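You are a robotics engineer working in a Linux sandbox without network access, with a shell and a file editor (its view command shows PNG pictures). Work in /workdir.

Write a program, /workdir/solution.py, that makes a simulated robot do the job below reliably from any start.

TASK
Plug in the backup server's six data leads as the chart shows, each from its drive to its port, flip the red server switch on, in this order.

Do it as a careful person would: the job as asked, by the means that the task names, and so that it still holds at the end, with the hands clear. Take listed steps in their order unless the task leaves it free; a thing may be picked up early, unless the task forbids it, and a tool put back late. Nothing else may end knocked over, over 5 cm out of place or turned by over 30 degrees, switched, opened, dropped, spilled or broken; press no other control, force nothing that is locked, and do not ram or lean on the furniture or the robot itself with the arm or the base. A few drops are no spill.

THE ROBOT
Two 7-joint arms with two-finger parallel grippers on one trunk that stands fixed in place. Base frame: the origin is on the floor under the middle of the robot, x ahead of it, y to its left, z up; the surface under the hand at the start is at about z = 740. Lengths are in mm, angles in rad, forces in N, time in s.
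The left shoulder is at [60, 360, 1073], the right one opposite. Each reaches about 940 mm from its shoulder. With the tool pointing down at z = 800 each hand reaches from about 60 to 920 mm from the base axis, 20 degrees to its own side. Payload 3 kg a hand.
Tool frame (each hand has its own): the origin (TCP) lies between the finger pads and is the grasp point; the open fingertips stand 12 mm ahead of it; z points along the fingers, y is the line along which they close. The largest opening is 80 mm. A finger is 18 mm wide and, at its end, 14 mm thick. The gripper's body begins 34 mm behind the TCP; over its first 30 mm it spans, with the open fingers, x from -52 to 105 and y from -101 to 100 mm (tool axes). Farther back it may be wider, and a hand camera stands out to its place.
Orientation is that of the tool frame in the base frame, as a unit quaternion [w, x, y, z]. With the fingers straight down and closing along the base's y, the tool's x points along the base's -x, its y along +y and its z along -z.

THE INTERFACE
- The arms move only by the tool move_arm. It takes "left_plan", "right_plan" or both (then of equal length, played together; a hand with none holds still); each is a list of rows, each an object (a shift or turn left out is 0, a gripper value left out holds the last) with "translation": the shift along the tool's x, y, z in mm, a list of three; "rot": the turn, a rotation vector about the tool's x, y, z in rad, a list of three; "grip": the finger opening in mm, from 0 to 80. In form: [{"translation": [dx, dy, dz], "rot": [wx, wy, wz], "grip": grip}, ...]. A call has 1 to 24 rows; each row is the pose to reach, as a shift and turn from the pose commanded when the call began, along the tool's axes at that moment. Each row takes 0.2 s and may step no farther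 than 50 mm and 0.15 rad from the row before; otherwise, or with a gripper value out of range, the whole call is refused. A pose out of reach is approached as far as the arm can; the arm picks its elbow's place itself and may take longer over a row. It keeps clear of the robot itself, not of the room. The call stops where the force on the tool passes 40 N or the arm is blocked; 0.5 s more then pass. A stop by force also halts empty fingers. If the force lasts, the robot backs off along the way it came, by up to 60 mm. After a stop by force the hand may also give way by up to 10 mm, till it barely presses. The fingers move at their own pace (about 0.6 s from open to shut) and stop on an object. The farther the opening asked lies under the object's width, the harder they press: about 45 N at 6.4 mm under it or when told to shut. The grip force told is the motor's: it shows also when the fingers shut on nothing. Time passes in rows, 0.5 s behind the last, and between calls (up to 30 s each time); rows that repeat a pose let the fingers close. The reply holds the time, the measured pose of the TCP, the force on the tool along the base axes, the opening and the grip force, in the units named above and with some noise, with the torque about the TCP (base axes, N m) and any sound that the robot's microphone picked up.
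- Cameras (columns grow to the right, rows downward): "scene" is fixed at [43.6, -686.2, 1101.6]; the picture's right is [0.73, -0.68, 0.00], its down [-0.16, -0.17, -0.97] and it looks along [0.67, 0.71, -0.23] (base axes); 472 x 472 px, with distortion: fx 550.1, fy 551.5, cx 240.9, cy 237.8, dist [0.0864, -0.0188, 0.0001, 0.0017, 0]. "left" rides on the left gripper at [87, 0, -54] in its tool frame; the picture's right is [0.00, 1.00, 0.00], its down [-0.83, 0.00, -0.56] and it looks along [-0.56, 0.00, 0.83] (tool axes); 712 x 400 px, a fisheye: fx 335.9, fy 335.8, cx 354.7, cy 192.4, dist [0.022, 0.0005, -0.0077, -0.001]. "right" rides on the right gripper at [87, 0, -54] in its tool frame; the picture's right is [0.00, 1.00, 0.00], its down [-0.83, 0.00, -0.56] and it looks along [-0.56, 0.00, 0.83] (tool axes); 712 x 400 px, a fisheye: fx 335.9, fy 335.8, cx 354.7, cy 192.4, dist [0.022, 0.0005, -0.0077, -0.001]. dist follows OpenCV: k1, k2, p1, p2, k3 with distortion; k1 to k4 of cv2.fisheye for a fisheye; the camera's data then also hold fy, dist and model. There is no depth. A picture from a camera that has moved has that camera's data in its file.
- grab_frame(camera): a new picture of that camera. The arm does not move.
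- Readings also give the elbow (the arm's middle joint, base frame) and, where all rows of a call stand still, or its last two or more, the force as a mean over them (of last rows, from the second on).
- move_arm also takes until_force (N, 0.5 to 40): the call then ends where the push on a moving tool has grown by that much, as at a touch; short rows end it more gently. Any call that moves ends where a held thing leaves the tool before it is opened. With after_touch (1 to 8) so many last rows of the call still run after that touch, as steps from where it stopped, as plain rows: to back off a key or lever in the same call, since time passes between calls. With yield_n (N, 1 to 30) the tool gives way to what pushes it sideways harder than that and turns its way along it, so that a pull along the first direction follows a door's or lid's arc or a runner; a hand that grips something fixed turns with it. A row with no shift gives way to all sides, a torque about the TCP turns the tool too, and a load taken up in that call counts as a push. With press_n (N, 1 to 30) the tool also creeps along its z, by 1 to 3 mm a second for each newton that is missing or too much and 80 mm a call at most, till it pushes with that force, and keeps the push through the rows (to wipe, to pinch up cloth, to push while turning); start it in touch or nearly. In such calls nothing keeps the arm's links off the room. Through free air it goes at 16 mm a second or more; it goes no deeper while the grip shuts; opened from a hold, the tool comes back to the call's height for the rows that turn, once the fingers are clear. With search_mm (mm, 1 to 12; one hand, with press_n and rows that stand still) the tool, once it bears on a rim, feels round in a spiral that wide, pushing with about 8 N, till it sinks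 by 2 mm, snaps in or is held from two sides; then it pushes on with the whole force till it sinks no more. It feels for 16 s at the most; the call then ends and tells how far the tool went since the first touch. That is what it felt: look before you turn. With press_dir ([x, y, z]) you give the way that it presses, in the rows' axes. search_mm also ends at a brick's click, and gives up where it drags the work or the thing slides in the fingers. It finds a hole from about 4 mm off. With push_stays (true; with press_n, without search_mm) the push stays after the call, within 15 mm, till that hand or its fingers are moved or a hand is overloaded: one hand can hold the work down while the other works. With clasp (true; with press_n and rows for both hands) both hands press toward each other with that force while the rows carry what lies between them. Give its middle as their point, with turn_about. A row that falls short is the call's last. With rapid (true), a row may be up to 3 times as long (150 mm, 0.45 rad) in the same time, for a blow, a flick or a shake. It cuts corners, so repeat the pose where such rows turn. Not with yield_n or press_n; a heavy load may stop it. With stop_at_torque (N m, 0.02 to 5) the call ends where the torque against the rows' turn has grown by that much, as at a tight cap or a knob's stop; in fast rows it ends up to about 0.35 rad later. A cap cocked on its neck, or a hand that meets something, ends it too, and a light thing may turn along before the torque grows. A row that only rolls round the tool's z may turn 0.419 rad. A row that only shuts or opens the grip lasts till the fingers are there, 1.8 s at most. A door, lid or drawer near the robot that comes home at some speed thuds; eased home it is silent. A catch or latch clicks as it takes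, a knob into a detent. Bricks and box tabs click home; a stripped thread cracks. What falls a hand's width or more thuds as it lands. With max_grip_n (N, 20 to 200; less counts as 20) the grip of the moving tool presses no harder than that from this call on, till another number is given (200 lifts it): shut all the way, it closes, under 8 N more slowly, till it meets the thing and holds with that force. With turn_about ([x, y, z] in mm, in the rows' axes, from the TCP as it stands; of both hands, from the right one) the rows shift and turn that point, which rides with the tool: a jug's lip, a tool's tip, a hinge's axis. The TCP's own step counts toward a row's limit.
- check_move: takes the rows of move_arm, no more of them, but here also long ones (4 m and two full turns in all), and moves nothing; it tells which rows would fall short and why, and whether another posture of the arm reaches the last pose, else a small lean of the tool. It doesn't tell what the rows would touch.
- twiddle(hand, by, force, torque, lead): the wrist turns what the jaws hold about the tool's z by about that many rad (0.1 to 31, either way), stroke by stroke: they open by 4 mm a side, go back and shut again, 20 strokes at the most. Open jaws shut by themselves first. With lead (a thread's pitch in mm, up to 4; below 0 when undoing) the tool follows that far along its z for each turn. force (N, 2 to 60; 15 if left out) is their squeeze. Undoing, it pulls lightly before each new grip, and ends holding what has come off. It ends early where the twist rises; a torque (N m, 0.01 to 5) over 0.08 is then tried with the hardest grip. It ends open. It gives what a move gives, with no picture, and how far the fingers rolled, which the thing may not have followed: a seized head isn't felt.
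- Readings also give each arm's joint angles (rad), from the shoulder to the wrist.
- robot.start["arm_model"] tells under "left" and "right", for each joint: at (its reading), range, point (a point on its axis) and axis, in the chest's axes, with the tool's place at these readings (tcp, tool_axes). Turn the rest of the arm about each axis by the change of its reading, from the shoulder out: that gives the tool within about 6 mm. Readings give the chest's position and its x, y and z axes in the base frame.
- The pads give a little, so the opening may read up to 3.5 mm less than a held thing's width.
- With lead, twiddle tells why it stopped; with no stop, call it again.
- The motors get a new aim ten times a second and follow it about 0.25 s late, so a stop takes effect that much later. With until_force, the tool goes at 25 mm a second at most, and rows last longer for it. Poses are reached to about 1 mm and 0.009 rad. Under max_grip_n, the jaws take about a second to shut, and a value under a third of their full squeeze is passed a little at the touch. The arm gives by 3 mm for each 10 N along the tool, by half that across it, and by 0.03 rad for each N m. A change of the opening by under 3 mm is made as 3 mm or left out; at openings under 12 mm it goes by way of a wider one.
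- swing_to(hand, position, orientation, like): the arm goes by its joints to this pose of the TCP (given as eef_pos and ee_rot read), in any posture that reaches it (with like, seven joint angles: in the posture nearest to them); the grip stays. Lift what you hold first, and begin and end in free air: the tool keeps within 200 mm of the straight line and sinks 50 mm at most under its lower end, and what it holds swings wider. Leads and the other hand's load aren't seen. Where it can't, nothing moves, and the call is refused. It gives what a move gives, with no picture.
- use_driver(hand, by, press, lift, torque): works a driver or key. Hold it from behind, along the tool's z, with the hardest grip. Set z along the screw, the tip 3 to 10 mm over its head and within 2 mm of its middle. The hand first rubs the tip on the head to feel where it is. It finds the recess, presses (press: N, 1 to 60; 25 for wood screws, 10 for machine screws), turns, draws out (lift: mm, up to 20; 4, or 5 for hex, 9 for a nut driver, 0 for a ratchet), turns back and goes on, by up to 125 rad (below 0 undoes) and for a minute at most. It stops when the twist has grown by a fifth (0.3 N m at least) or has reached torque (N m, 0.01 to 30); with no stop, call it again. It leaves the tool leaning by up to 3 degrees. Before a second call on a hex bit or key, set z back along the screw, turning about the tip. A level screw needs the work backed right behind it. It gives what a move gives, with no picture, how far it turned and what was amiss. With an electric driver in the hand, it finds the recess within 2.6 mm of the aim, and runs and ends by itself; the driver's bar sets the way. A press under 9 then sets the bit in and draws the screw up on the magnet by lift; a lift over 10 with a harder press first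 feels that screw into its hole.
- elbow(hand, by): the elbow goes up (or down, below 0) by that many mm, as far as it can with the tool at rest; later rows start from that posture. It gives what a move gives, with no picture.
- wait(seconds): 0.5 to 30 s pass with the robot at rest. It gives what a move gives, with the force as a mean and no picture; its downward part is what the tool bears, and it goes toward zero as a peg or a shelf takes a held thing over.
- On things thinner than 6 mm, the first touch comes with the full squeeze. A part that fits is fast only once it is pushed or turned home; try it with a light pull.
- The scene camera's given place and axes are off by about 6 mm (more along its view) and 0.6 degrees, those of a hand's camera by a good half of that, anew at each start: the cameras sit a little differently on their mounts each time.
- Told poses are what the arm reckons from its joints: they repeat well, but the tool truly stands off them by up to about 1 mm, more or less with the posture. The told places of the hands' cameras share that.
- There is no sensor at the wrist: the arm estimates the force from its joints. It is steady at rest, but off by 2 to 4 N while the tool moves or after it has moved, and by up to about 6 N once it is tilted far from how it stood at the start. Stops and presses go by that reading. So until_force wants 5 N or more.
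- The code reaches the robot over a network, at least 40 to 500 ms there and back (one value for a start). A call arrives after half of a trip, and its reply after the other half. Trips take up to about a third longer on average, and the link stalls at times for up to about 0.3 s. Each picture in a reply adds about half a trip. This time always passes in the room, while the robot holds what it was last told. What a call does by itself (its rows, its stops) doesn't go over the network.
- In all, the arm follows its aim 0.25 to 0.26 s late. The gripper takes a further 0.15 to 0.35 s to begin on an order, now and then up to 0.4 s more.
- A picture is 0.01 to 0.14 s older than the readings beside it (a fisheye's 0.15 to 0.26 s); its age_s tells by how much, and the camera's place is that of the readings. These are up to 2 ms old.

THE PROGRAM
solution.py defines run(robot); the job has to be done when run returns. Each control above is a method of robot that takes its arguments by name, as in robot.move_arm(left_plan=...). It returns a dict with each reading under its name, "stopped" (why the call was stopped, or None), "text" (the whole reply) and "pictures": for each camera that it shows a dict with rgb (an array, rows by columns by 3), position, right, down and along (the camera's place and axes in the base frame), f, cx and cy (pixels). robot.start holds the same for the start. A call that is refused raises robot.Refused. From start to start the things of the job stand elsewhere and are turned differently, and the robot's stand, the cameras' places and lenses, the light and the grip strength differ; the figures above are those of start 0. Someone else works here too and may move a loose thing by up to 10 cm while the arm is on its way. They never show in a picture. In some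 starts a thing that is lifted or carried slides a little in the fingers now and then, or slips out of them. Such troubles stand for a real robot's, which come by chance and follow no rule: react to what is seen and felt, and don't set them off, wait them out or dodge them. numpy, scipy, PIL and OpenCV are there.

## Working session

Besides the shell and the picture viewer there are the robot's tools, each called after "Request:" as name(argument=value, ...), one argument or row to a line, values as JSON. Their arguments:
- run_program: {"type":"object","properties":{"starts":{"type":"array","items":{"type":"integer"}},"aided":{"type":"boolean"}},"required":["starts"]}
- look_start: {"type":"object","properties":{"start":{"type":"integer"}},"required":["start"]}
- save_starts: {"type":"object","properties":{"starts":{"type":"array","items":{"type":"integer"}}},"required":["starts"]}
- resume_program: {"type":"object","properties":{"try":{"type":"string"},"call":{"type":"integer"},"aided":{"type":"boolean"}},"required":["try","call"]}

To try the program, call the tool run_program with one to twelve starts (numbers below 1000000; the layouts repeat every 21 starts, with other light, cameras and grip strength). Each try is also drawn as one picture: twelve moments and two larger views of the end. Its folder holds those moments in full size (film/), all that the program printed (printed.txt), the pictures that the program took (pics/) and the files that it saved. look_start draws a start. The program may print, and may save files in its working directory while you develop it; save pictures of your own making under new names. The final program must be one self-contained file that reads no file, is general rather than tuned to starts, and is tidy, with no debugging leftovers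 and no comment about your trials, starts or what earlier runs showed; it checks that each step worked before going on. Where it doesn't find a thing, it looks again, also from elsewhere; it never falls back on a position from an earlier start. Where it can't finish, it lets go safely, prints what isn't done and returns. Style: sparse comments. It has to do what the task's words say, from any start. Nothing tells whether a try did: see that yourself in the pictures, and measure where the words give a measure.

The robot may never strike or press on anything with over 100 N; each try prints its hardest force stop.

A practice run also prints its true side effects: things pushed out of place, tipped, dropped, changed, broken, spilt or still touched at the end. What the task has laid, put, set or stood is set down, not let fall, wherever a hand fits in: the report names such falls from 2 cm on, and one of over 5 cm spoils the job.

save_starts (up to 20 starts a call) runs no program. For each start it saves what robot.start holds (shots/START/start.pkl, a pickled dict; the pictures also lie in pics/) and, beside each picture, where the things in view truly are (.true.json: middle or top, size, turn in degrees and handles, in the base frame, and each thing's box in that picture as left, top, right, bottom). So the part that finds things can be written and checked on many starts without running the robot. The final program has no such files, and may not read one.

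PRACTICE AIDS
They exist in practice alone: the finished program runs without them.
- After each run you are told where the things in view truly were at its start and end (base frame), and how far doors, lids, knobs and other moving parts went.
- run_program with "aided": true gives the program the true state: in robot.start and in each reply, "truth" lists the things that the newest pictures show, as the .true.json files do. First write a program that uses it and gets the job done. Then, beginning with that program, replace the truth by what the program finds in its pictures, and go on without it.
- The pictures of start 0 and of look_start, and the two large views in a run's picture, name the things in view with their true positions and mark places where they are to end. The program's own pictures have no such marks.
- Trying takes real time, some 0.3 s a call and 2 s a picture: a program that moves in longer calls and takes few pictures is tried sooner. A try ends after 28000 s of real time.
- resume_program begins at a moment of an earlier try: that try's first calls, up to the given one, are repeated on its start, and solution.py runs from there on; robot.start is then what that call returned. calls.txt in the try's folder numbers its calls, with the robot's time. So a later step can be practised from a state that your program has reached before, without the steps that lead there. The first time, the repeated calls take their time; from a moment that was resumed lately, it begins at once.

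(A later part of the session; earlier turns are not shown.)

```bash
cd /workdir; ls; wc -l src/*.py dev/*.py; cat src/a_core.py
```

```text
__pycache__
dev
pics
runs
shots
solution.py
src
start0
v
   307 src/a_core.py
   217 src/b_server.py
   184 src/c_plug.py
    47 src/d_room.py
    91 src/e_room.py
   453 src/f_lead.py
    31 src/z_main.py
    40 dev/ba.py
    87 dev/base.py
    17 dev/chartpos.py
     8 dev/ed.py
     8 dev/elb.py
    20 dev/ex1.py
     9 dev/ex10.py
    12 dev/ex11.py
    20 dev/ex12.py
    28 dev/ex2.py
    25 dev/ex3.py
    20 dev/ex4.py
    43 dev/ex5.py
    45 dev/ex6.py
    25 dev/ex7.py
    39 dev/ex8.py
    12 dev/ex9.py
    52 dev/fitmodel.py
     5 dev/full.py
    18 dev/k2.py
    22 dev/k3.py
    20 dev/k4.py
    16 dev/k5.py
    16 dev/k6.py
    39 dev/kin.py
    27 dev/lib.py
    27 dev/m1.py
    35 dev/m2.py
    11 dev/m3.py
    22 dev/m4.py
     9 dev/mont.py
    78 dev/rec.py
     3 dev/show.py
    10 dev/t1.py
    15 dev/t10.py
    21 dev/t11.py
    18 dev/t12.py
    11 dev/t2.py
    20 dev/t3.py
    14 dev/t4.py
     8 dev/t5.py
    14 dev/t6.py
    14 dev/t7.py
     7 dev/t8.py
    19 dev/t9.py
     4 dev/tr.py
  2363 total
"""Plug the backup server's data leads in as its chart shows, then switch it on."""
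import cv2
import numpy as np
from scipy.ndimage import map_coordinates
from scipy.optimize import linear_sum_assignment
from scipy.spatial.transform import Rotation

cv2.setNumThreads(1)

X, Y, Z = np.eye(3)
DEG = np.pi / 180
HANDS = ("left", "right")
OUT = {"left": 1, "right": -1}
OTHER = {"left": "right", "right": "left"}
TABLE = 740.0
HUES = {"red": 0, "yellow": 48, "green": 128, "blue": 218, "purple": 276}


class Setback(Exception):
    """A step did not work, and the state has to be looked at anew."""


def unit(v):
    v = np.asarray(v, float)
    return v / (np.linalg.norm(v, axis=-1, keepdims=True) + 1e-12)


def turn(v):
    return Rotation.from_rotvec(v).as_matrix()


def rotvec(R):
    return Rotation.from_matrix(R).as_rotvec()


def wrap(angle, period=2 * np.pi):
    return (angle + period / 2) % period - period / 2


def attitude(heading, lean=0.0):
    """Fingers down, leaning toward the camera's side, which at heading 0 faces the robot."""
    return turn(Z * heading) @ turn(-Y * lean) @ np.diag([-1.0, 1.0, -1.0])


def outward(hand, degrees=90):
    """The heading that turns a hand's camera so far toward its own side."""
    return -OUT[hand] * degrees * DEG


def heading_of(R):
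    return np.arctan2(-R[0, 1], R[1, 1])


def spread_of(hand, R):
    """How far a hand's camera is turned toward its own side, in degrees, along the wrist's range."""
    return wrap(-OUT[hand] * heading_of(R) / DEG - 80, 360) + 80


def blend(hand, a, b, s):
    """A pose part of the way from a to b that keeps within the wrist's range."""
    ha, hb = (outward(hand, spread_of(hand, R)) for R in (a[1], b[1]))
    Ra, Rb = turn(-Z * ha) @ a[1], turn(-Z * hb) @ b[1]
    R = turn(Z * (ha + s * (hb - ha))) @ Ra @ turn(s * rotvec(Ra.T @ Rb))
    return a[0] + s * (b[0] - a[0]), R


def sample(image, uv):
    """Values at pixel places of any shape; zero outside the picture."""
    at = [uv[..., 1], uv[..., 0]]
    if image.ndim == 2:
        return map_coordinates(image, at, order=1)
    return np.stack([map_coordinates(image[..., k], at, order=1) for k in range(image.shape[2])], -1)


def hue_map(rgb, colour):
    """How much each pixel looks like a coloured lead, from 0 to 1."""
    hsv = cv2.cvtColor(rgb.astype(np.float32) / 255, cv2.COLOR_RGB2HSV)
    near = np.clip((30 - abs(wrap(hsv[..., 0] - HUES[colour], 360))) / 10, 0, 1)
    return near * np.clip((hsv[..., 1] - 0.25) / 0.3, 0, 1) * np.clip((hsv[..., 2] - 0.05) / 0.05, 0, 1)


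class Frame:
    """A place and axes."""

    def __init__(self, origin, R):
        self.origin, self.R = np.asarray(origin, float), R

    def __call__(self, *points):
        return np.asarray(points if len(points) > 1 else points[0], float) @ self.R.T + self.origin

    def local(self, points):
        return (points - self.origin) @ self.R

    def carry(self, inner):
        """A frame that is given in this one's axes."""
        return Frame(self(inner.origin), self.R @ inner.R)

    def inner(self, outer):
        return Frame(self.local(outer.origin), self.R.T @ outer.R)

    def nudged(self, shift, spin):
        return Frame(self.origin + shift, turn(spin) @ self.R)

    @property
    def yaw(self):
        return heading_of(self.R)


class View:
    """A picture with its camera."""

    def __init__(self, picture, hand=None):
        self.rgb = np.asarray(picture["rgb"])
        self.hand = hand
        u, _, vt = np.linalg.svd(np.array([picture[k] for k in ("right", "down", "along")], float).T)
        self.told = np.array(picture["position"], float), u @ vt
        self.pos, self.R = self.told
        self.f = np.array([picture["f"], picture.get("fy", picture["f"])])
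        self.c = np.array([picture["cx"], picture["cy"]])
        self.k = np.array(picture.get("dist", np.zeros(5)), float)
        self.fisheye = picture.get("model") == "fisheye"

    def correct(self, error):
        pos, R = self.told
        self.pos, self.R = pos + R @ error[:3], R @ turn(error[3:])
        return self

    def pixel(self, q):
        k = self.k
        if self.fisheye:
            r = np.hypot(q[..., 0], q[..., 1]) + 1e-9
            t = np.minimum(np.arctan2(r, q[..., 2]), 1.4)
            s = t * t
            gain = t * (1 + s * (k[0] + s * (k[1] + s * (k[2] + s * k[3])))) / r
            return q[..., :2] * gain[..., None] * self.f + self.c
        m = q[..., :2] / np.maximum(q[..., 2:], 1.0)
        s = np.minimum((m * m).sum(-1, keepdims=True), 1.0)
        return m * (1 + s * (k[0] + s * k[1])) * self.f + self.c

    def project(self, points):
        return self.pixel((np.asarray(points, float) - self.pos) @ self.R)

    def rays(self, uv):
        """The directions in which a fisheye's pixels look."""
        m, k = (uv - self.c) / self.f, self.k
        t = d = np.linalg.norm(m, axis=-1, keepdims=True) + 1e-9
        for _ in range(4):
            s = t * t
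            t = d / (1 + s * (k[0] + s * (k[1] + s * (k[2] + s * k[3]))))
        return np.concatenate([m * np.sin(t) / d, np.cos(t)], -1) @ self.R.T

    def slope(self, points):
        """Pixels moved per mm along the base axes, for each point: n x 3 x 2."""
        return (self.project(points[:, None] + 0.1 * np.eye(3)) - self.project(points)[:, None]) / 0.1

    def inside(self, uv, margin=4):
        h, w = self.rgb.shape[:2]
        return (uv > margin).all(-1) & (uv < [w - 1 - margin, h - 1 - margin]).all(-1)

    def flat(self, corner, across, down, size, image=None):
        """The picture as it would lie on a plane."""
        cols, rows = np.meshgrid(np.arange(size[0]), np.arange(size[1]))
        uv = self.project(corner + cols[..., None] * across + rows[..., None] * down).astype(np.float32)
        return cv2.remap(self.rgb if image is None else image, uv[..., 0], uv[..., 1], cv2.INTER_LINEAR)


class Arms:
    """Moves, readings and pictures of both hands."""

    def __init__(self, robot):
        self.robot = robot
        self.read = robot.start
        self.aim = {h: self.pose(h) for h in HANDS}
        self.error = {h: np.zeros(6) for h in HANDS}
        self.gripped = {}
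        self.sounds = []
        self.mount = {}
        for h in HANDS:
            view = View(robot.start["pictures"][h])
            p, R = self.pose(h)
            self.mount[h] = R.T @ (view.pos - p), R.T @ view.R

    def pose(self, hand):
        w, x, y, z = self.read[hand + "_ee_rot"]
        return np.array(self.read[hand + "_eef_pos"], float), Rotation.from_quat([x, y, z, w]).as_matrix()

    def width(self, hand):
        return self.read[hand + "_grip_width"]

    def call(self, name, **arguments):
        try:
            self.read = getattr(self.robot, name)(**arguments)
        except self.robot.Refused as why:
            raise Setback(f"{name} was refused: {why}")
        self.sounds += [line for line in self.read["text"].split("\n") if line.startswith("heard")]
        return not self.read["stopped"] and "short by" not in self.read["text"]

    def settle(self, *hands):
        """Take the measured poses as the commanded ones, as the robot does after a stop."""
        for h in hands:
            self.aim[h] = self.pose(h)

    def heard(self, sound, since):
        return any(sound in line for line in self.sounds[since:])

    def check_hold(self):
        slipped = [h for h, width in self.gripped.items() if self.width(h) < min(width - 3, 8) or self.width(h) < 1]
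        self.gripped = {h: self.width(h) for h in self.gripped if self.width(h) >= 1}
        if slipped:
            raise Setback(f"the plug slipped out of the {slipped[0]} hand")

    def force(self, hand):
        return np.array(self.read[hand + "_wrist_force"], float)

    def reaches(self, hand, *poses):
        way = [blend(hand, self.aim[hand], poses[0], s) for s in (1 / 3, 2 / 3)] + list(poses)
        return "short" not in self.robot.check_move(**{hand + "_plan": self.rows(hand, way)})["text"]

    def rows(self, hand, poses):
        p0, R0 = self.aim[hand]
        return [{"translation": (R0.T @ (p - p0)).tolist(), "rot": rotvec(R0.T @ R).tolist()} for p, R in poses]

    def travel(self, paths, step=45.0, grip=None, rest=0, must=True, **options):
        """Take the hands through their lists of poses together; tells whether they arrived."""
        poses = {h: [] for h in paths}
        last = {h: self.aim[h] for h in paths}
        for goals in zip(*paths.values()):
            legs = [(h, last[h], goal) for h, goal in zip(paths, goals)]
            length = max(np.linalg.norm(b[0] - a[0]) for _, a, b in legs)
            angle = max(np.linalg.norm(rotvec(blend(*leg, s)[1].T @ blend(*leg, s + 0.01)[1]))
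                        for leg in legs for s in (0, 0.5, 0.99)) * 100
            n = int(max(length / step, angle / 0.14)) + 1
            for h, a, b in legs:
                poses[h] += [blend(h, a, b, (i + 1) / n) for i in range(n)]
                last[h] = b
        total = len(poses[h]) + rest
        size = -(-total // -(-total // 20))
        for first in range(0, total, size):
            part = {h: (poses[h] + [last[h]] * rest)[first:first + size] for h in paths}
            plans = {h + "_plan": self.rows(h, part[h]) for h in paths}
            if grip is not None:
                for plan in plans.values():
                    plan[0]["grip"] = float(grip)
            arrived = self.call("move_arm", **plans, **options)
            self.aim.update({h: part[h][-1] for h in paths})
            if not arrived:
                self.settle(*paths)
            self.check_hold()
            if not arrived:
                if must:
                    raise Setback(f"a move ended early: {self.read['stopped'] or 'out of reach'}")
                return False
            for h in paths:
                if OUT[h] * self.read[h + "_elbow"][1] > 520:
                    self.call("elbow", hand=h, by=200)
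        return True

    def move(self, hand, *poses, **options):
        return self.travel({hand: list(poses)}, **options)

    def swing(self, hand, pose, like):
        x, y, z, w = Rotation.from_matrix(pose[1]).as_quat()
        try:
            arrived = self.call("swing_to", hand=hand, position=pose[0].tolist(), orientation=[w, x, y, z], like=like)
        except Setback:
            return False
        self.aim[hand] = pose if arrived else self.pose(hand)
        self.check_hold()
        return arrived

    def shift(self, hand, by, **options):
        p, R = self.aim[hand]
        return self.move(hand, (p + by, R), **options)

    def open(self, hand, opening):
        self.gripped.pop(hand, None)
        self.move(hand, self.aim[hand], grip=opening, rest=2, must=False)

    def shut(self, hand):
        self.move(hand, self.aim[hand], grip=0, rest=2, must=False)
        if self.width(hand) >= 1:
            self.gripped[hand] = self.width(hand)
        return self.width(hand)

    def wait(self, seconds):
        self.call("wait", seconds=seconds)
        self.check_hold()

    def look(self, hand):
        picture = self.robot.grab_frame(camera=hand)["pictures"][hand]
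        return View(picture, hand).correct(self.error[hand])

    def tool_of(self, view):
        """The frame of the hand that took a picture."""
        offset, axes = self.mount[view.hand]
        R = view.told[1] @ axes.T
        return Frame(view.told[0] - R @ offset, R)

    def facing(self, hand, eye, target):
        """The hand's pose that puts its camera at the eye, looking at the target."""
        along = unit(target - eye)
        right = unit(np.cross(Z, along))
        offset, axes = self.mount[hand]
        R = np.array([right, np.cross(along, right), along]).T @ axes.T
        return eye - R @ offset, R
```

```bash
cd /workdir; cat src/d_room.py src/e_room.py src/z_main.py
```

```text
HAND_BOXES = [((-9, -30, -34), (9, 30, 12)), ((-20, -101, -100), (20, 101, -34)), ((-53, -21, -89), (-25, 21, -47)),
              ((77, -21, -79), (109, 21, -47)), ((-55, -55, -320), (55, 55, -100))]
HAND_POINTS = np.vstack([lattice(*[np.linspace(a, b, (b - a) // 10 + 2) for a, b in zip(*box)]) for box in HAND_BOXES])
FINGER_BOXES = [((-12, -80, -60), (12, 80, 14))]
CHART_BOXES = [((0, -215, -120), (20, 215, 280))]
SHELF = 670.0
LEAN = 48 * DEG
EASY_POSTURE = [0, -0.3, 0, 2.4, 0, 1.2, 0]


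def gap(pose, frame, boxes):
    """How far a hand in this pose stays from the boxes."""
    points = frame.local(Frame(*pose)(HAND_POINTS))
    return min(np.linalg.norm(points - np.clip(points, low, high), axis=1).min() for low, high in boxes)


def hidden(eye, places, frame, boxes):
    """Which places lie in or behind the boxes."""
    eye = frame.local(eye)
    rays = frame.local(places) - eye + 1e-6
    covered = False
    for low, high in boxes:
        a, b = (low - eye - 3) / rays, (high - eye + 3) / rays
        covered = covered | (np.minimum(a, b).max(-1).clip(0) < np.maximum(a, b).min(-1).clip(None, 1))
    return covered


def grip_frame(wide, lean):
    """Where a plug sits in the tool's frame when it is gripped by its width, or else by its thickness."""
    axis, near = np.array([np.sin(lean), 0, np.cos(lean)]), np.array([np.cos(lean), 0, -np.sin(lean)])
    return Frame(7.5 * axis - 5 * near, np.array([Y, -near, axis] if wide else [near, Y, axis]).T)


def lean_of(grip):
    return np.arctan2(grip.R[0, 2], grip.R[2, 2])


def grip_axes(R, grip):
    """For a tool with these axes: the ways from its plug toward the camera, across the fingers, and toward the tip."""
    return (R @ turn(Y * lean_of(grip))).T


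def tool_for(plug, grip, heading=0.0):
    """The hand's pose that has a plug in this grip; of the two, the one nearer to the heading."""
    both = [plug.R @ np.diag([s, s, 1]) @ grip.R.T for s in (1, -1)]
    R = min(both, key=lambda R: abs(wrap(heading_of(R) - heading)))
    return plug.origin - R @ grip.origin, R
class Room:
    """The robot with what it knows of the server and the chart."""

    def __init__(self, robot):
        self.arms = Arms(robot)
        self.server = self.chart = None

    def park(self, *hands):
        """Take empty hands up to their own sides, with the elbows upright."""
        for hand in hands:
            pose = np.array([470.0, 350.0 * OUT[hand], 1070.0]), attitude(0, -8 * DEG)
            if not self.arms.swing(hand, pose, EASY_POSTURE):
                self.arms.move(hand, pose, must=False)
                self.arms.swing(hand, pose, EASY_POSTURE)

    def clearance(self, pose):
        to_shelf = SHELF - abs(Frame(*pose)(HAND_POINTS)[:, 1]).max()
        return min(gap(pose, self.server, SERVER_BOXES), gap(pose, self.chart, CHART_BOXES), to_shelf)

    def view_from(self, hand, eye, target):
        self.arms.move(hand, self.arms.facing(hand, eye, target), rest=2, must=False)
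        return self.arms.look(hand)

    def survey(self):
        """Find the server and the chart, calibrate the cameras on the labels, and read the chart."""
        arms = self.arms
        server = spot_server([arms.look(h) for h in HANDS])
        self.park(*HANDS)
        for hand, y in (("left", 100), ("right", -150), ("right", 0)):
            if server is None:
                server = spot_server([self.view_from(hand, np.array([430, y, 1120]), np.array([600, y, TABLE]))])
                self.park(hand)
        if server is None:
            raise Setback("the server was not found")
        views, boards = [], []
        for hand in HANDS:
            o = OUT[hand]
            for eye, target in (((50, 250 * o, 940), (80, 60 * o, 820)), ((0, 60 * o, 1000), (110, 40 * o, 840)),
                                ((-150, 40 * o, 860), (0, 20 * o, 795)), ((-170, 20 * o, 960), (40, 0, 800))):
                views.append(self.view_from(hand, *server(eye, target)))
                if len(views) < 3:
                    server = align_server(views, server)
            boards.append(self.view_from(hand, *server((-110, 70 * o, 1020), (300, 70 * o, 975))))
            self.park(hand)
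        self.server, arms.error, share = calibrate(views, align_server(views, server, 5))
        if share < 0.1:
            raise Setback("the server's labels were not found")
        labels = views[2:4] + views[6:]
        for hand in HANDS * 2:
            view = boards.pop(0).correct(arms.error[hand])
            self.chart = find_chart(view, self.server) or self.chart
            rows = self.chart and read_chart(view, self.chart, labels, self.server)
            if rows:
                return rows
            middle = self.chart(0, 0, 125) if self.chart else self.server(300, 200 * OUT[hand], 975)
            boards.append(self.view_from(hand, middle + [-390, 0, 70], middle))
            self.park(hand)
        raise Setback("the chart could not be read")



    def overview(self):
        """Pictures that between them show every socket."""
        views = []
        for hand in HANDS:
            o = OUT[hand]
            for eye, target in (((-170, 70 * o, 920), (30, 40 * o, 810)), ((-110, 190 * o, 980), (60, 40 * o, 820)),
                                ((-70, 40 * o, 1060), (110, 30 * o, 850))):
                views.append(self.view_from(hand, *self.server(eye, target)))
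            self.park(hand)
        return views

    def lamp_lit(self, hand):
        view = self.arms.look(hand)
        lamp, housing = sample(view.rgb[..., 1].astype(float), view.project(self.server(LAMP, LAMP + 9 * Y)))
        return lamp > housing + 80

    def switch_on(self):
        """Press the rocker's raised end with the fingertips' edge; tells whether the server came on."""
        arms, hand, R = self.arms, "right", attitude(self.server.yaw, 15 * DEG)
        on, since = False, len(arms.sounds)
        for back, force in ((0, 15), (1.5, 25), (-1.5, 35)):
            touch = self.server(ROCKER + back * X) - 12 * R[:, 2] - 9 * R[:, 0]
            arms.move(hand, (touch + 90 * Z + 40 * R[:, 0], R), (touch + 4 * Z, R), step=25, grip=0, rest=2)
            arms.move(hand, (touch - (5 + force / 4) * Z, R), step=2, rest=2, until_force=force, must=False)
            arms.move(hand, (touch + 60 * Z, R), step=15, rest=2)
            on = self.lamp_lit(hand)
            if on:
                break
        self.park(hand)
        return on or arms.heard("click", since)


def plug_in(room):
    """Connect the leads from the middle drives outward and check them; gives those that are not in."""
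    rows = sorted(room.survey(), key=lambda row: (2, 1, 0, 3, 4, 5).index(row[1]))
    leads = [Lead(room, *row) for row in rows]
    for _ in range(3):
        for lead in leads:
            if not lead.done:
                lead.connect(leads)
        views = room.overview()
        for lead in leads:
            for end in lead.ends.values():
                end.seated = end.seated and lead.shown(end, views)
        if all(lead.done for lead in leads):
            break
    return [lead.colour for lead in leads if not lead.done]


def run(robot):
    room = Room(robot)
    try:
        missing = plug_in(room)
        if missing:
            print(f"Not done: these leads are not plugged in: {', '.join(missing)}. The switch was left off.")
        elif room.switch_on():
            print("All six leads are plugged in, and the server is on.")
        else:
            print("Not done: the leads are plugged in, but the switch did not come on.")
    except Setback as why:
        print(f"Not done: {why}. The leads may be incomplete, and the server is not known to be on.")
```

```bash
cd /workdir; head -c 29000 src/f_lead.py
```

```text
class End:
    """One end of a lead: its socket, and the heading and grip of the hand that serves it."""

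    def __init__(self, server, socket):
        self.server, self.socket = server, socket
        self.seated = False
        self.serve_from(0)

    def serve_from(self, turned):
        """From the side a plug is gripped by its width, from the front by its thickness."""
        self.wide, self.heading = turned != 0, self.server.yaw + turned
        self.width = 16.4 if self.wide else 11.6
        self.grip = grip_frame(self.wide, (50 if self.wide else 47) * DEG)

    def plug(self, height=-SEAT):
        """The plug upright, with its tip so high over the socket's rim."""
        return self.server.carry(Frame(self.socket + (TIP + height) * Z, np.diag([1.0, -1.0, -1.0])))

    def pose(self):
        return tool_for(self.plug(), self.grip, self.heading)


class Lead:
    """One lead and its way from the table into its sockets, an end in each hand."""

    def __init__(self, room, colour, drive, port):
        self.room, self.arms, self.server, self.colour = room, room.arms, room.server, colour
        self.driver = "left" if drive < 3 else "right"
        self.porter = OTHER[self.driver]
        self.drive, self.port = End(self.server, DRIVES[drive]), End(self.server, PORTS[port])
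        self.ends = {self.driver: self.drive, self.porter: self.port}
        self.spot = np.array([np.clip(self.server(-110, 0, 0)[0], 365, 400), 0, 930])
        self.held = {}
        self.caught = set()
        self.empty = {}
        self.shunned = []

    @property
    def done(self):
        return self.drive.seated and self.port.seated

    def choose_side(self, others):
        """Serve the drive from the side, unless the chart, the arm's reach or another plug forbids it."""
        drive, out = self.drive, OUT[self.driver]
        drive.serve_from(outward(self.driver))
        crowded = any(lead.drive.seated and out * (lead.drive.socket - drive.socket)[1] > 0 for lead in others)
        if crowded or gap(drive.pose(), self.room.chart, CHART_BOXES) < 6 or not self.arms.reaches(self.driver, drive.pose()):
            drive.serve_from(0)

    def ready(self, hand):
        """Whether a hand holds its plug so that it can be put in."""
        end = self.ends[hand]
        if hand not in self.caught or hand not in self.arms.gripped or abs(self.arms.width(hand) - end.width) > 1.4:
            return False
        off = end.grip.inner(self.held[hand])
        return -4 < off.origin[2] < 7 and np.linalg.norm(off.origin[:2]) < 6 and off.R[2, 2] > np.cos(10 * DEG)

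    def on_table(self, view):
        """The lead's plugs that a picture shows on the table, with how sure each is."""
        screens = ((self.server, SERVER_BOXES), (self.room.chart, CHART_BOXES), (self.arms.tool_of(view), FINGER_BOXES))

        def allowed(places):
            free = (places[..., 0] > 300) & (places[..., 0] < 900) & (abs(places[..., 1] - 70) < 570)
            return free & ~np.any([hidden(view.pos, places, *screen) for screen in screens], 0)

        return [(share, plug) for share, plug in lying_plugs(view, self.colour, allowed) if share > 0.5]

    def best_pick(self, plugs, hands=HANDS, sure=0.0):
        """The (hand, pose, plug) that is surest and leaves the most room, or None."""
        options = []
        for share, plug in plugs:
            axis = unit(plug.R[:, 2] * [1, 1, 0])
            R = attitude(np.arctan2(-axis[1], -axis[0]))
            share -= 0.1 * sum(np.linalg.norm(plug.origin - place) < 15 for place in self.shunned)
            for roll in (0, -4, 4) if share > sure else ():
                rolled = turn(axis * roll * DEG) @ R
                pose = plug.origin * [1, 1, 0] + (TABLE + 6) * Z - rolled[:, 2] * (9 + abs(roll) / 4), rolled
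                room = self.room.clearance(pose)
                for hand in hands:
                    side = np.clip(OUT[hand] * self.server.local(plug.origin)[1], -100, 100)
                    way = np.linalg.norm((pose[0] - self.arms.aim[hand][0])[:2])
                    if room > 3 and side > -100:
                        options.append((60 * share + min(room, 15) - abs(roll) + side / 10 - min(way, 30) / 4, hand, pose, plug))
        for _, hand, pose, plug in sorted(options, key=lambda o: -o[0]):
            if self.arms.reaches(hand, (pose[0] + 80 * Z, pose[1]), pose):
                return hand, pose, plug
        return None

    def search(self):
        plugs = [found for hand in HANDS for found in self.on_table(self.arms.look(hand))]
        for x, y in ((400, 350), (420, 80), (680, 400)):
            for hand in HANDS:
                choice = self.best_pick(plugs, sure=0.8)
                if choice:
                    return choice
                target = np.array([x, y * OUT[hand], TABLE])
                plugs += self.on_table(self.room.view_from(hand, target + [-90, 0, 320], target))
                self.room.park(hand)
        choice = self.best_pick(plugs, sure=0.4)
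        if choice is None:
            raise Setback(f"no {self.colour} plug was found within reach")
        return choice

    def take(self, hand, pose, plug):
        """Close the last bit of the way and grip a plug that is there; tells whether the hand has it."""
        arms = self.arms
        arms.move(hand, pose, step=12, rest=1, until_force=12, must=False)
        if np.linalg.norm(arms.pose(hand)[0] - pose[0]) < 4 and 9.5 < arms.shut(hand) < 18.2:
            self.held[hand] = Frame(*pose).inner(plug)
            self.caught.discard(hand)
            return True
        arms.open(hand, 28)
        return False

    def pick(self):
        """Take one of the plugs off the table."""
        arms = self.arms
        self.room.park(*HANDS)
        hand, pose, plug = self.search()
        arms.move(hand, (pose[0] * [1, 1, 0] + 1000 * Z, pose[1]), grip=25)
        for _ in range(4):
            arms.move(hand, (pose[0] + 80 * Z, pose[1]), rest=2)
            near = [found for found in self.on_table(arms.look(hand)) if np.linalg.norm(found[1].origin - plug.origin) < 130]
            choice = self.best_pick(near, [hand], 0.4)
            if choice is None:
                break
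            moved = np.linalg.norm(choice[1][0] - pose[0])
            _, pose, plug = choice
            if moved < 12:
                arms.move(hand, (pose[0] + 22 * Z, pose[1]), step=30)
                if self.take(hand, pose, plug):
                    return
                break
        self.shunned.append(plug.origin)
        raise Setback(f"the {self.colour} plug was not taken")

    def hang_pose(self, hand):
        """Where a hand must be for the lead's other plug to hang at the spot."""
        R = attitude(outward(hand))
        drop = 355 if lean_of(self.held[hand]) > 70 * DEG else 320
        return self.spot + 67 * R[:, 0] + drop * Z, R

    def hoist(self, hand):
        """Lift the lead till it hangs free, and bring it to the spot past the server."""
        arms = self.arms
        (p, R), top = arms.aim[hand], self.hang_pose(hand)
        halfway = blend(hand, (p, R), top, 0.5)[1]
        if p[2] < 800:
            y = OUT[hand] * np.clip(OUT[hand] * p[1], max(240 + OUT[hand] * self.server.origin[1], 200), 400)
            beside = np.array([self.spot[0], y, 0])
            arms.move(hand, (p + 60 * Z + 50 * R[:, 0], R), (beside + 1050 * Z, halfway), (beside + top[0][2] * Z, top[1]), step=30)
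        elif p[2] < 1150:
            arms.move(hand, (p + 60 * Z - 30 * X, R), (np.array([min(p[0], 580), p[1], top[0][2]]), halfway), step=25)
        away = arms.aim[hand][0] - self.spot
        if np.linalg.norm(away[:2]) > 120 or abs(arms.aim[hand][0] - top[0])[2] > 30:
            arms.move(hand, top, step=20)

    def circle(self, hand):
        """Three pictures of the spot."""
        eyes = [self.spot + 195 * attitude(outward(hand, degrees))[:, 0] + 55 * Z for degrees in (146, 123, 100)]
        return [self.room.view_from(hand, eye, self.spot + 10 * Z) for eye in eyes]

    def hanging(self, hand):
        """The hanging plug, and the pictures that show it with their edges."""
        arms, holder = self.arms, OTHER[hand]
        if self.colour == "white" and hand not in self.empty:
            pose = arms.aim[holder]
            arms.shift(holder, 200 * OUT[holder] * Y, step=25)
            self.empty[hand] = self.circle(hand)
            arms.move(holder, pose, step=20, rest=12)
        for enough in (0.68, 0.62, 0.5):
            views = self.circle(hand)
            if self.colour == "white":
                masks = [(view, change_map(view, before)) for view, before in zip(views, self.empty[hand])]
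            else:
                masks = [(view, hue_map(view.rgb, self.colour)) for view in views]
            edges = [(view, edge_map(view, self.colour)) for view in views]
            plug, shares = hanging_plug(masks, edges, self.spot, (60, 60, 48))
            if shares.min() > enough and shares.mean() > enough + 0.09:
                return plug, edges
        self.empty.clear()
        raise Setback(f"the hanging {self.colour} plug was not seen")

    def twist_for(self, hand, plug, reluctance):
        """How the holder should turn the hanging plug: to face the other hand, with any kink leaning away from it."""
        grip, holder = self.ends[hand].grip, OTHER[hand]
        options = []
        for sign in (1, -1):
            R = plug.R @ np.diag([sign, sign, 1]) @ grip.R.T
            toward = max(grip_axes(R, grip)[0, 2] / DEG - 3, 0)
            for degrees in np.arange(-355, 360, 5):
                facing = spread_of(hand, turn(Z * degrees * DEG) @ R)
                holding = spread_of(holder, self.arms.aim[holder][1]) - OUT[holder] * degrees
                if 97 < facing < 143 and -68 < holding < 245:
                    options.append((toward + reluctance * (degrees != 0) + abs(degrees) / 200 + abs(facing - 117) / 15, degrees * DEG))
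        return min(options)[1]

    def present(self, hand):
        """Have the holder bring the hanging plug to the spot, turned to suit this hand."""
        arms, holder = self.arms, OTHER[hand]
        for reluctance in (2, 4, 7, 12, 20):
            plug, sights = self.hanging(hand)
            twist = self.twist_for(hand, plug, reluctance)
            if twist == 0 and np.linalg.norm(plug.origin - self.spot) < 35:
                return plug, sights
            p, R = arms.aim[holder]
            path = []
            # A little lift on the way makes the plug follow the cord's twist.
            for s in np.linspace(0, 1, int(abs(twist) / 0.13) + 5):
                spin = turn(Z * twist * s)
                place = plug.origin + s * (self.spot - plug.origin) + spin @ (p - plug.origin)
                path.append((np.minimum(place, [np.inf, np.inf, 1300]) + 25 * (1 - s) * Z, spin @ R))
            arms.move(holder, *path, rest=8, must=False)
        raise Setback(f"the {self.colour} plug would not hang to suit")

    def catch(self, hand):
        """Take the plug that hangs from the other hand."""
        arms, grip = self.arms, self.ends[hand].grip
        arms.move(hand, (self.spot + [30, 200 * OUT[hand], 80], attitude(outward(hand, 120), 35 * DEG)), grip=50, must=False)
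        plug, sights = self.present(hand)
        p, R = tool_for(plug, grip, outward(hand, 120))
        arms.move(hand, (p + 45 * grip_axes(R, grip)[0], R), step=30, rest=2)
        view = arms.look(hand)
        plug, _ = fit_plug(sights + [(view, edge_map(view, self.colour))], plug, [3, 3, 3, 0.1, 0.1, 0.2], (4, 3, 2, 2))
        for _ in range(3):
            p, R = tool_for(plug, grip, outward(hand, 120))
            arms.move(hand, (p, R), step=12, rest=3)
            plug = self.between_fingers(hand, plug)
            self.held[hand] = Frame(*arms.pose(hand)).inner(plug)
            off = grip_axes(np.eye(3), grip) @ (self.held[hand].origin - grip.origin)
            if off[0] > -3.5 and abs(off[2]) < 2:
                break
        if off[0] < -6 or arms.shut(hand) < 1:
            arms.open(hand, 50)
            arms.shift(hand, 60 * grip_axes(R, grip)[0], step=20)
            raise Setback(f"the hanging {self.colour} plug was missed")
        self.caught.add(hand)
        self.inspect(hand)

    def between_fingers(self, hand, plug):
        view = self.arms.look(hand)
        image = edge_map(view, self.colour)
        ray, axes = unit(plug.origin - view.pos), grip_axes(self.arms.aim[hand][1], self.ends[hand].grip)
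        shifts = lattice(np.arange(-4, 19, 2), np.arange(-5, 5.1, 0.5), np.arange(-6, 4.1, 0.5)) @ [ray, axes[1], axes[2]]
        return fit_plug([(view, image)], slide_plug(view, image, plug, shifts), [2, 2, 2, 0.02, 0.02, 0.02], (3, 2, 2))[0]

    def inspect(self, hand):
        """See how the plug sits in the fingers."""
        view = self.arms.look(hand)
        image, tool, wide = edge_map(view, self.colour), self.arms.tool_of(view), self.ends[hand].wide
        plug = tool.carry(Frame(self.held[hand].origin * [1, 0, 1], grip_frame(wide, lean_of(self.held[hand])).R))

        def clear_of_pads(points):
            x, y, z = tool.local(points).T
            return (abs(y) < 4) | ((z + 54) / (87 - x) > 66 / 78 + 0.02)

        ray, axes = unit(plug.origin - view.pos), grip_axes(tool.R, self.held[hand])
        shifts = lattice([0], np.arange(-1, 1.1, 0.5), np.arange(-8, 8.1, 0.5)) @ [ray, axes[1], axes[2]]
        spread = [0.6, 1.5, 2, 0.02, 0.01, 0.01] if wide else [1.5, 0.6, 2, 0.01, 0.02, 0.01]
        plug, _ = fit_plug([(view, image)], slide_plug(view, image, plug, shifts, clear_of_pads), spread, (4, 3, 2, 2), clear_of_pads)
        self.held[hand] = tool.inner(plug)
        return view

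    def abreast(self, hand):
        return self.spot + [0, 110 * OUT[hand], 160], attitude(outward(hand), 25 * DEG)

    def come_abreast(self):
        """Bring the hands side by side, with the lead slack between them."""
        upper = max(HANDS, key=lambda h: self.arms.aim[h][0][2])
        p, R = self.hang_pose(upper)
        if self.arms.aim[upper][0][2] > 1200:
            self.arms.move(upper, (p - 50 * Z, R))
        self.arms.travel({h: [self.abreast(h)] for h in HANDS}, step=25)

    def let_hang(self, hand):
        """With both ends held: bring one hand under the other and let its plug go."""
        arms, holder = self.arms, OTHER[hand]
        if arms.aim[hand][0][2] > arms.aim[holder][0][2] - 200:
            self.come_abreast()
            low = self.spot + 25 * Z, attitude(outward(hand, 105), np.clip(lean_of(self.held[hand]), LEAN, 70 * DEG))
            arms.travel({hand: [low], holder: [self.hang_pose(holder)]}, step=25)
        arms.open(hand, 50)
        arms.move(hand, (self.spot + [30, 130 * OUT[hand], 30], attitude(outward(hand, 110), LEAN)), step=30)

    def fetch(self):
        """Get each end into its hand, in the grip that its socket needs."""
        for _ in range(10):
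            holders = sorted(self.arms.gripped, key=lambda h: self.arms.aim[h][0][2])
            unready = [h for h in holders if not self.ready(h)]
            if not holders:
                self.pick()
            elif len(holders) == 1:
                self.hoist(holders[0])
                self.catch(OTHER[holders[0]])
            elif unready:
                self.let_hang(unready[0])
            else:
                return
        raise Setback(f"the {self.colour} plugs could not be gripped well")

    def over(self, hand, height, shift=0.0):
        """The hand's pose that has the tip of its plug so high over the socket."""
        end = self.ends[hand]
        return tool_for(end.plug(height).nudged(shift, 0 * Z), self.held[hand], end.heading)

    def aside(self):
        """Where the port's hand waits while the other is at the drive."""
        return self.server(70, self.drive.socket[1] + 200 * OUT[self.porter], 1040), attitude(outward(self.porter))

    def to_drive(self):
        driver, porter = self.driver, self.porter
        p, R = self.over(driver, 130)
        self.come_abreast()
        self.arms.travel({driver: [(p, attitude(outward(driver), 20 * DEG))], porter: [self.aside()]}, step=30)
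        self.arms.move(driver, self.over(driver, 100), self.over(driver, 20), step=25, rest=2)

    def to_port(self):
        hand = self.porter
        end, front = self.ends[hand], self.server.R[:, 0]
        p, R = self.over(hand, 20)
        self.arms.move(hand, (p - 70 * front + 190 * Z, attitude(end.heading, 10 * DEG)), (p - 70 * front + 50 * Z, R), step=30)
        self.arms.move(hand, (p, R), step=15, rest=2)

    def depth(self, hand):
        tip = Frame(*self.arms.pose(hand))(self.held[hand](TIP * Z))
        return (self.ends[hand].socket - self.server.local(tip))[2]

    def press(self, hand, rock=0.0):
        """Push the plug down, rocking it about its tip; tells whether it snapped in."""
        arms, since = self.arms, len(self.arms.sounds)
        rows = [{"rot": [0, rock * min(1, (i + 1) / 3), 0]} for i in range(7)]
        options = {"press_n": 30, "turn_about": self.held[hand](TIP * Z).tolist()} if rock else {"press_n": 25}
        arms.call("move_arm", **{hand + "_plan": rows}, press_dir=(-arms.aim[hand][1][2]).tolist(), **options)
        arms.settle(hand)
        return arms.heard("snap", since)

    def insert(self, hand):
        """Try for the socket's mouth, mainly along the line of sight, where the plug's place is least sure."""
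        arms, end = self.arms, self.ends[hand]
        for probe in ((0, 0), (2.5, 0), (-2.5, 0), (5, 0), (-5, 0), (0, 2), (0, -2), (7.5, 0), (-7.5, 0)):
            self.inspect(hand)
            if not self.ready(hand):
                break
            shift = attitude(end.heading)[:, :2] @ probe
            arms.move(hand, self.over(hand, 8, shift), self.over(hand, 2, shift), step=8, rest=2)
            free = arms.force(hand)
            end.seated = self.press(hand)
            for rock in (-5, 10, -15, 20):
                if not end.seated and self.depth(hand) > 2:
                    end.seated = self.press(hand, rock * DEG)
            arms.shift(hand, 0.45 * (arms.force(hand) - free), rest=1, must=False)
            arms.settle(hand)
            if end.seated:
                return self.leave(hand)
            p, R = arms.aim[hand]
            arms.move(hand, (p + 15 * Z, R), self.over(hand, 20), step=8, rest=2)
        self.caught.discard(hand)
        raise Setback(f"the {self.colour} plug did not go in")

    def way_out(self, p, R):
        back = p - 45 * R[:, 2]
        return (back, R), ((back - 40 * R[:, 2]) * [1, 1, 0] + 1040 * Z, attitude(heading_of(R), 15 * DEG))

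    def leave(self, hand):
        """Let go of a seated plug and draw back from it."""
        arms = self.arms
        arms.open(hand, self.ends[hand].width + 14)
        arms.settle(hand)
        back, high = self.way_out(*arms.aim[hand])
        arms.move(hand, back, step=15)
        arms.move(hand, high, step=35)
        self.room.park(hand)

    def unplug(self, hand):
        """Pull the only seated plug out again, so that the other end can be caught as it hangs."""
        arms, end = self.arms, self.ends[hand]
        if OTHER[hand] in arms.gripped:
            arms.move(OTHER[hand], self.aside(), step=30)
        back, high = self.way_out(*end.pose())
        arms.move(hand, high, back, step=35, grip=end.width + 14)
        taken = self.take(hand, end.pose(), end.plug())
        if taken or not self.shown(end, [arms.look(hand)]):
            end.seated = False
        if not taken:
            raise Setback(f"the seated {self.colour} plug was not taken")
        since = len(arms.sounds)
        end.seated = not (arms.shift(hand, 30 * Z, step=3, must=False) or arms.heard("pop", since))
        if end.seated:
            raise Setback(f"the {self.colour} plug would not come out")
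        arms.shift(hand, 60 * Z, step=20)

    def withdraw(self):
        """Get both hands up into free air after a setback."""
        arms = self.arms
        for hand in HANDS:
            p, R = arms.aim[hand]
            if hand in arms.gripped and self.ends[hand].seated:
                self.leave(hand)
            elif hand not in arms.gripped:
                back = p - 40 * R[:, 2]
                arms.move(hand, (back, R), (back + max(1000 - back[2], 0) * Z, R), step=30, must=False)
                self.room.park(hand)
            elif 800 < p[2] < 930:
                arms.move(hand, (p * [1, 1, 0] + 930 * Z, R), step=25, must=False)

    def set_down(self):
        """Lay what the hands still hold on the table in front of the server."""
        arms = self.arms
        holders = list(arms.gripped)
        arms.gripped = {}
        places = {h: np.array([max(self.server(-130, 0, 0)[0], 350), self.server.origin[1] + 130 * OUT[h], 0]) for h in holders}
        if holders:
            arms.travel({h: [(places[h] + 1000 * Z, attitude(outward(h), 30 * DEG))] for h in holders}, step=25, must=False)
            arms.travel({h: [(places[h] + (TABLE + 25) * Z, arms.aim[h][1])] for h in holders}, step=20, until_force=10, must=False)
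        for hand in holders:
            arms.open(hand, 50)
        self.withdraw()

    def shown(self, end, views):
        """Whether any of the pictures shows the plug all the way down in its socket."""
        plug, covers = end.plug(), []
        for view in views:
            if self.colour == "white":
                image = np.clip(view.rgb.min(2) / 30 - 1.5, 0, 1) * (view.rgb.min(2) > 0.65 * view.rgb.max(2))
            else:
                image = hue_map(view.rgb, self.colour)
            toward = unit((view.pos - plug.origin) * [1, 1, 0])
            bands = [lattice([7], [-3, 0, 3], [z - 1.5, z + 1.5]) @ [toward, np.cross(Z, toward), Z] for z in (-7, 0, 7)]
            covers.append(min(sample(image, view.project(plug.origin + band)).mean() for band in bands))
        return max(covers) > 0.5

    def connect(self, others):
        """Seat both ends, from whatever state the lead is in."""
        self.choose_side(others)
        for attempt in range(8):
            try:
                if attempt:
                    self.withdraw()
                if self.port.seated and not self.drive.seated:
                    self.unplug(self.porter)
                if self.drive.seated and not self.port.seated and not self.ready(self.porter):
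                    self.unplug(self.driver)
                if not self.drive.seated:
                    self.fetch()
                    self.to_drive()
                    self.insert(self.driver)
                if not self.port.seated:
                    self.to_port()
                    self.insert(self.porter)
                return
            except Setback as why:
                print(f"{self.arms.read['time']:.0f} s: {why}")
        self.set_down()
```

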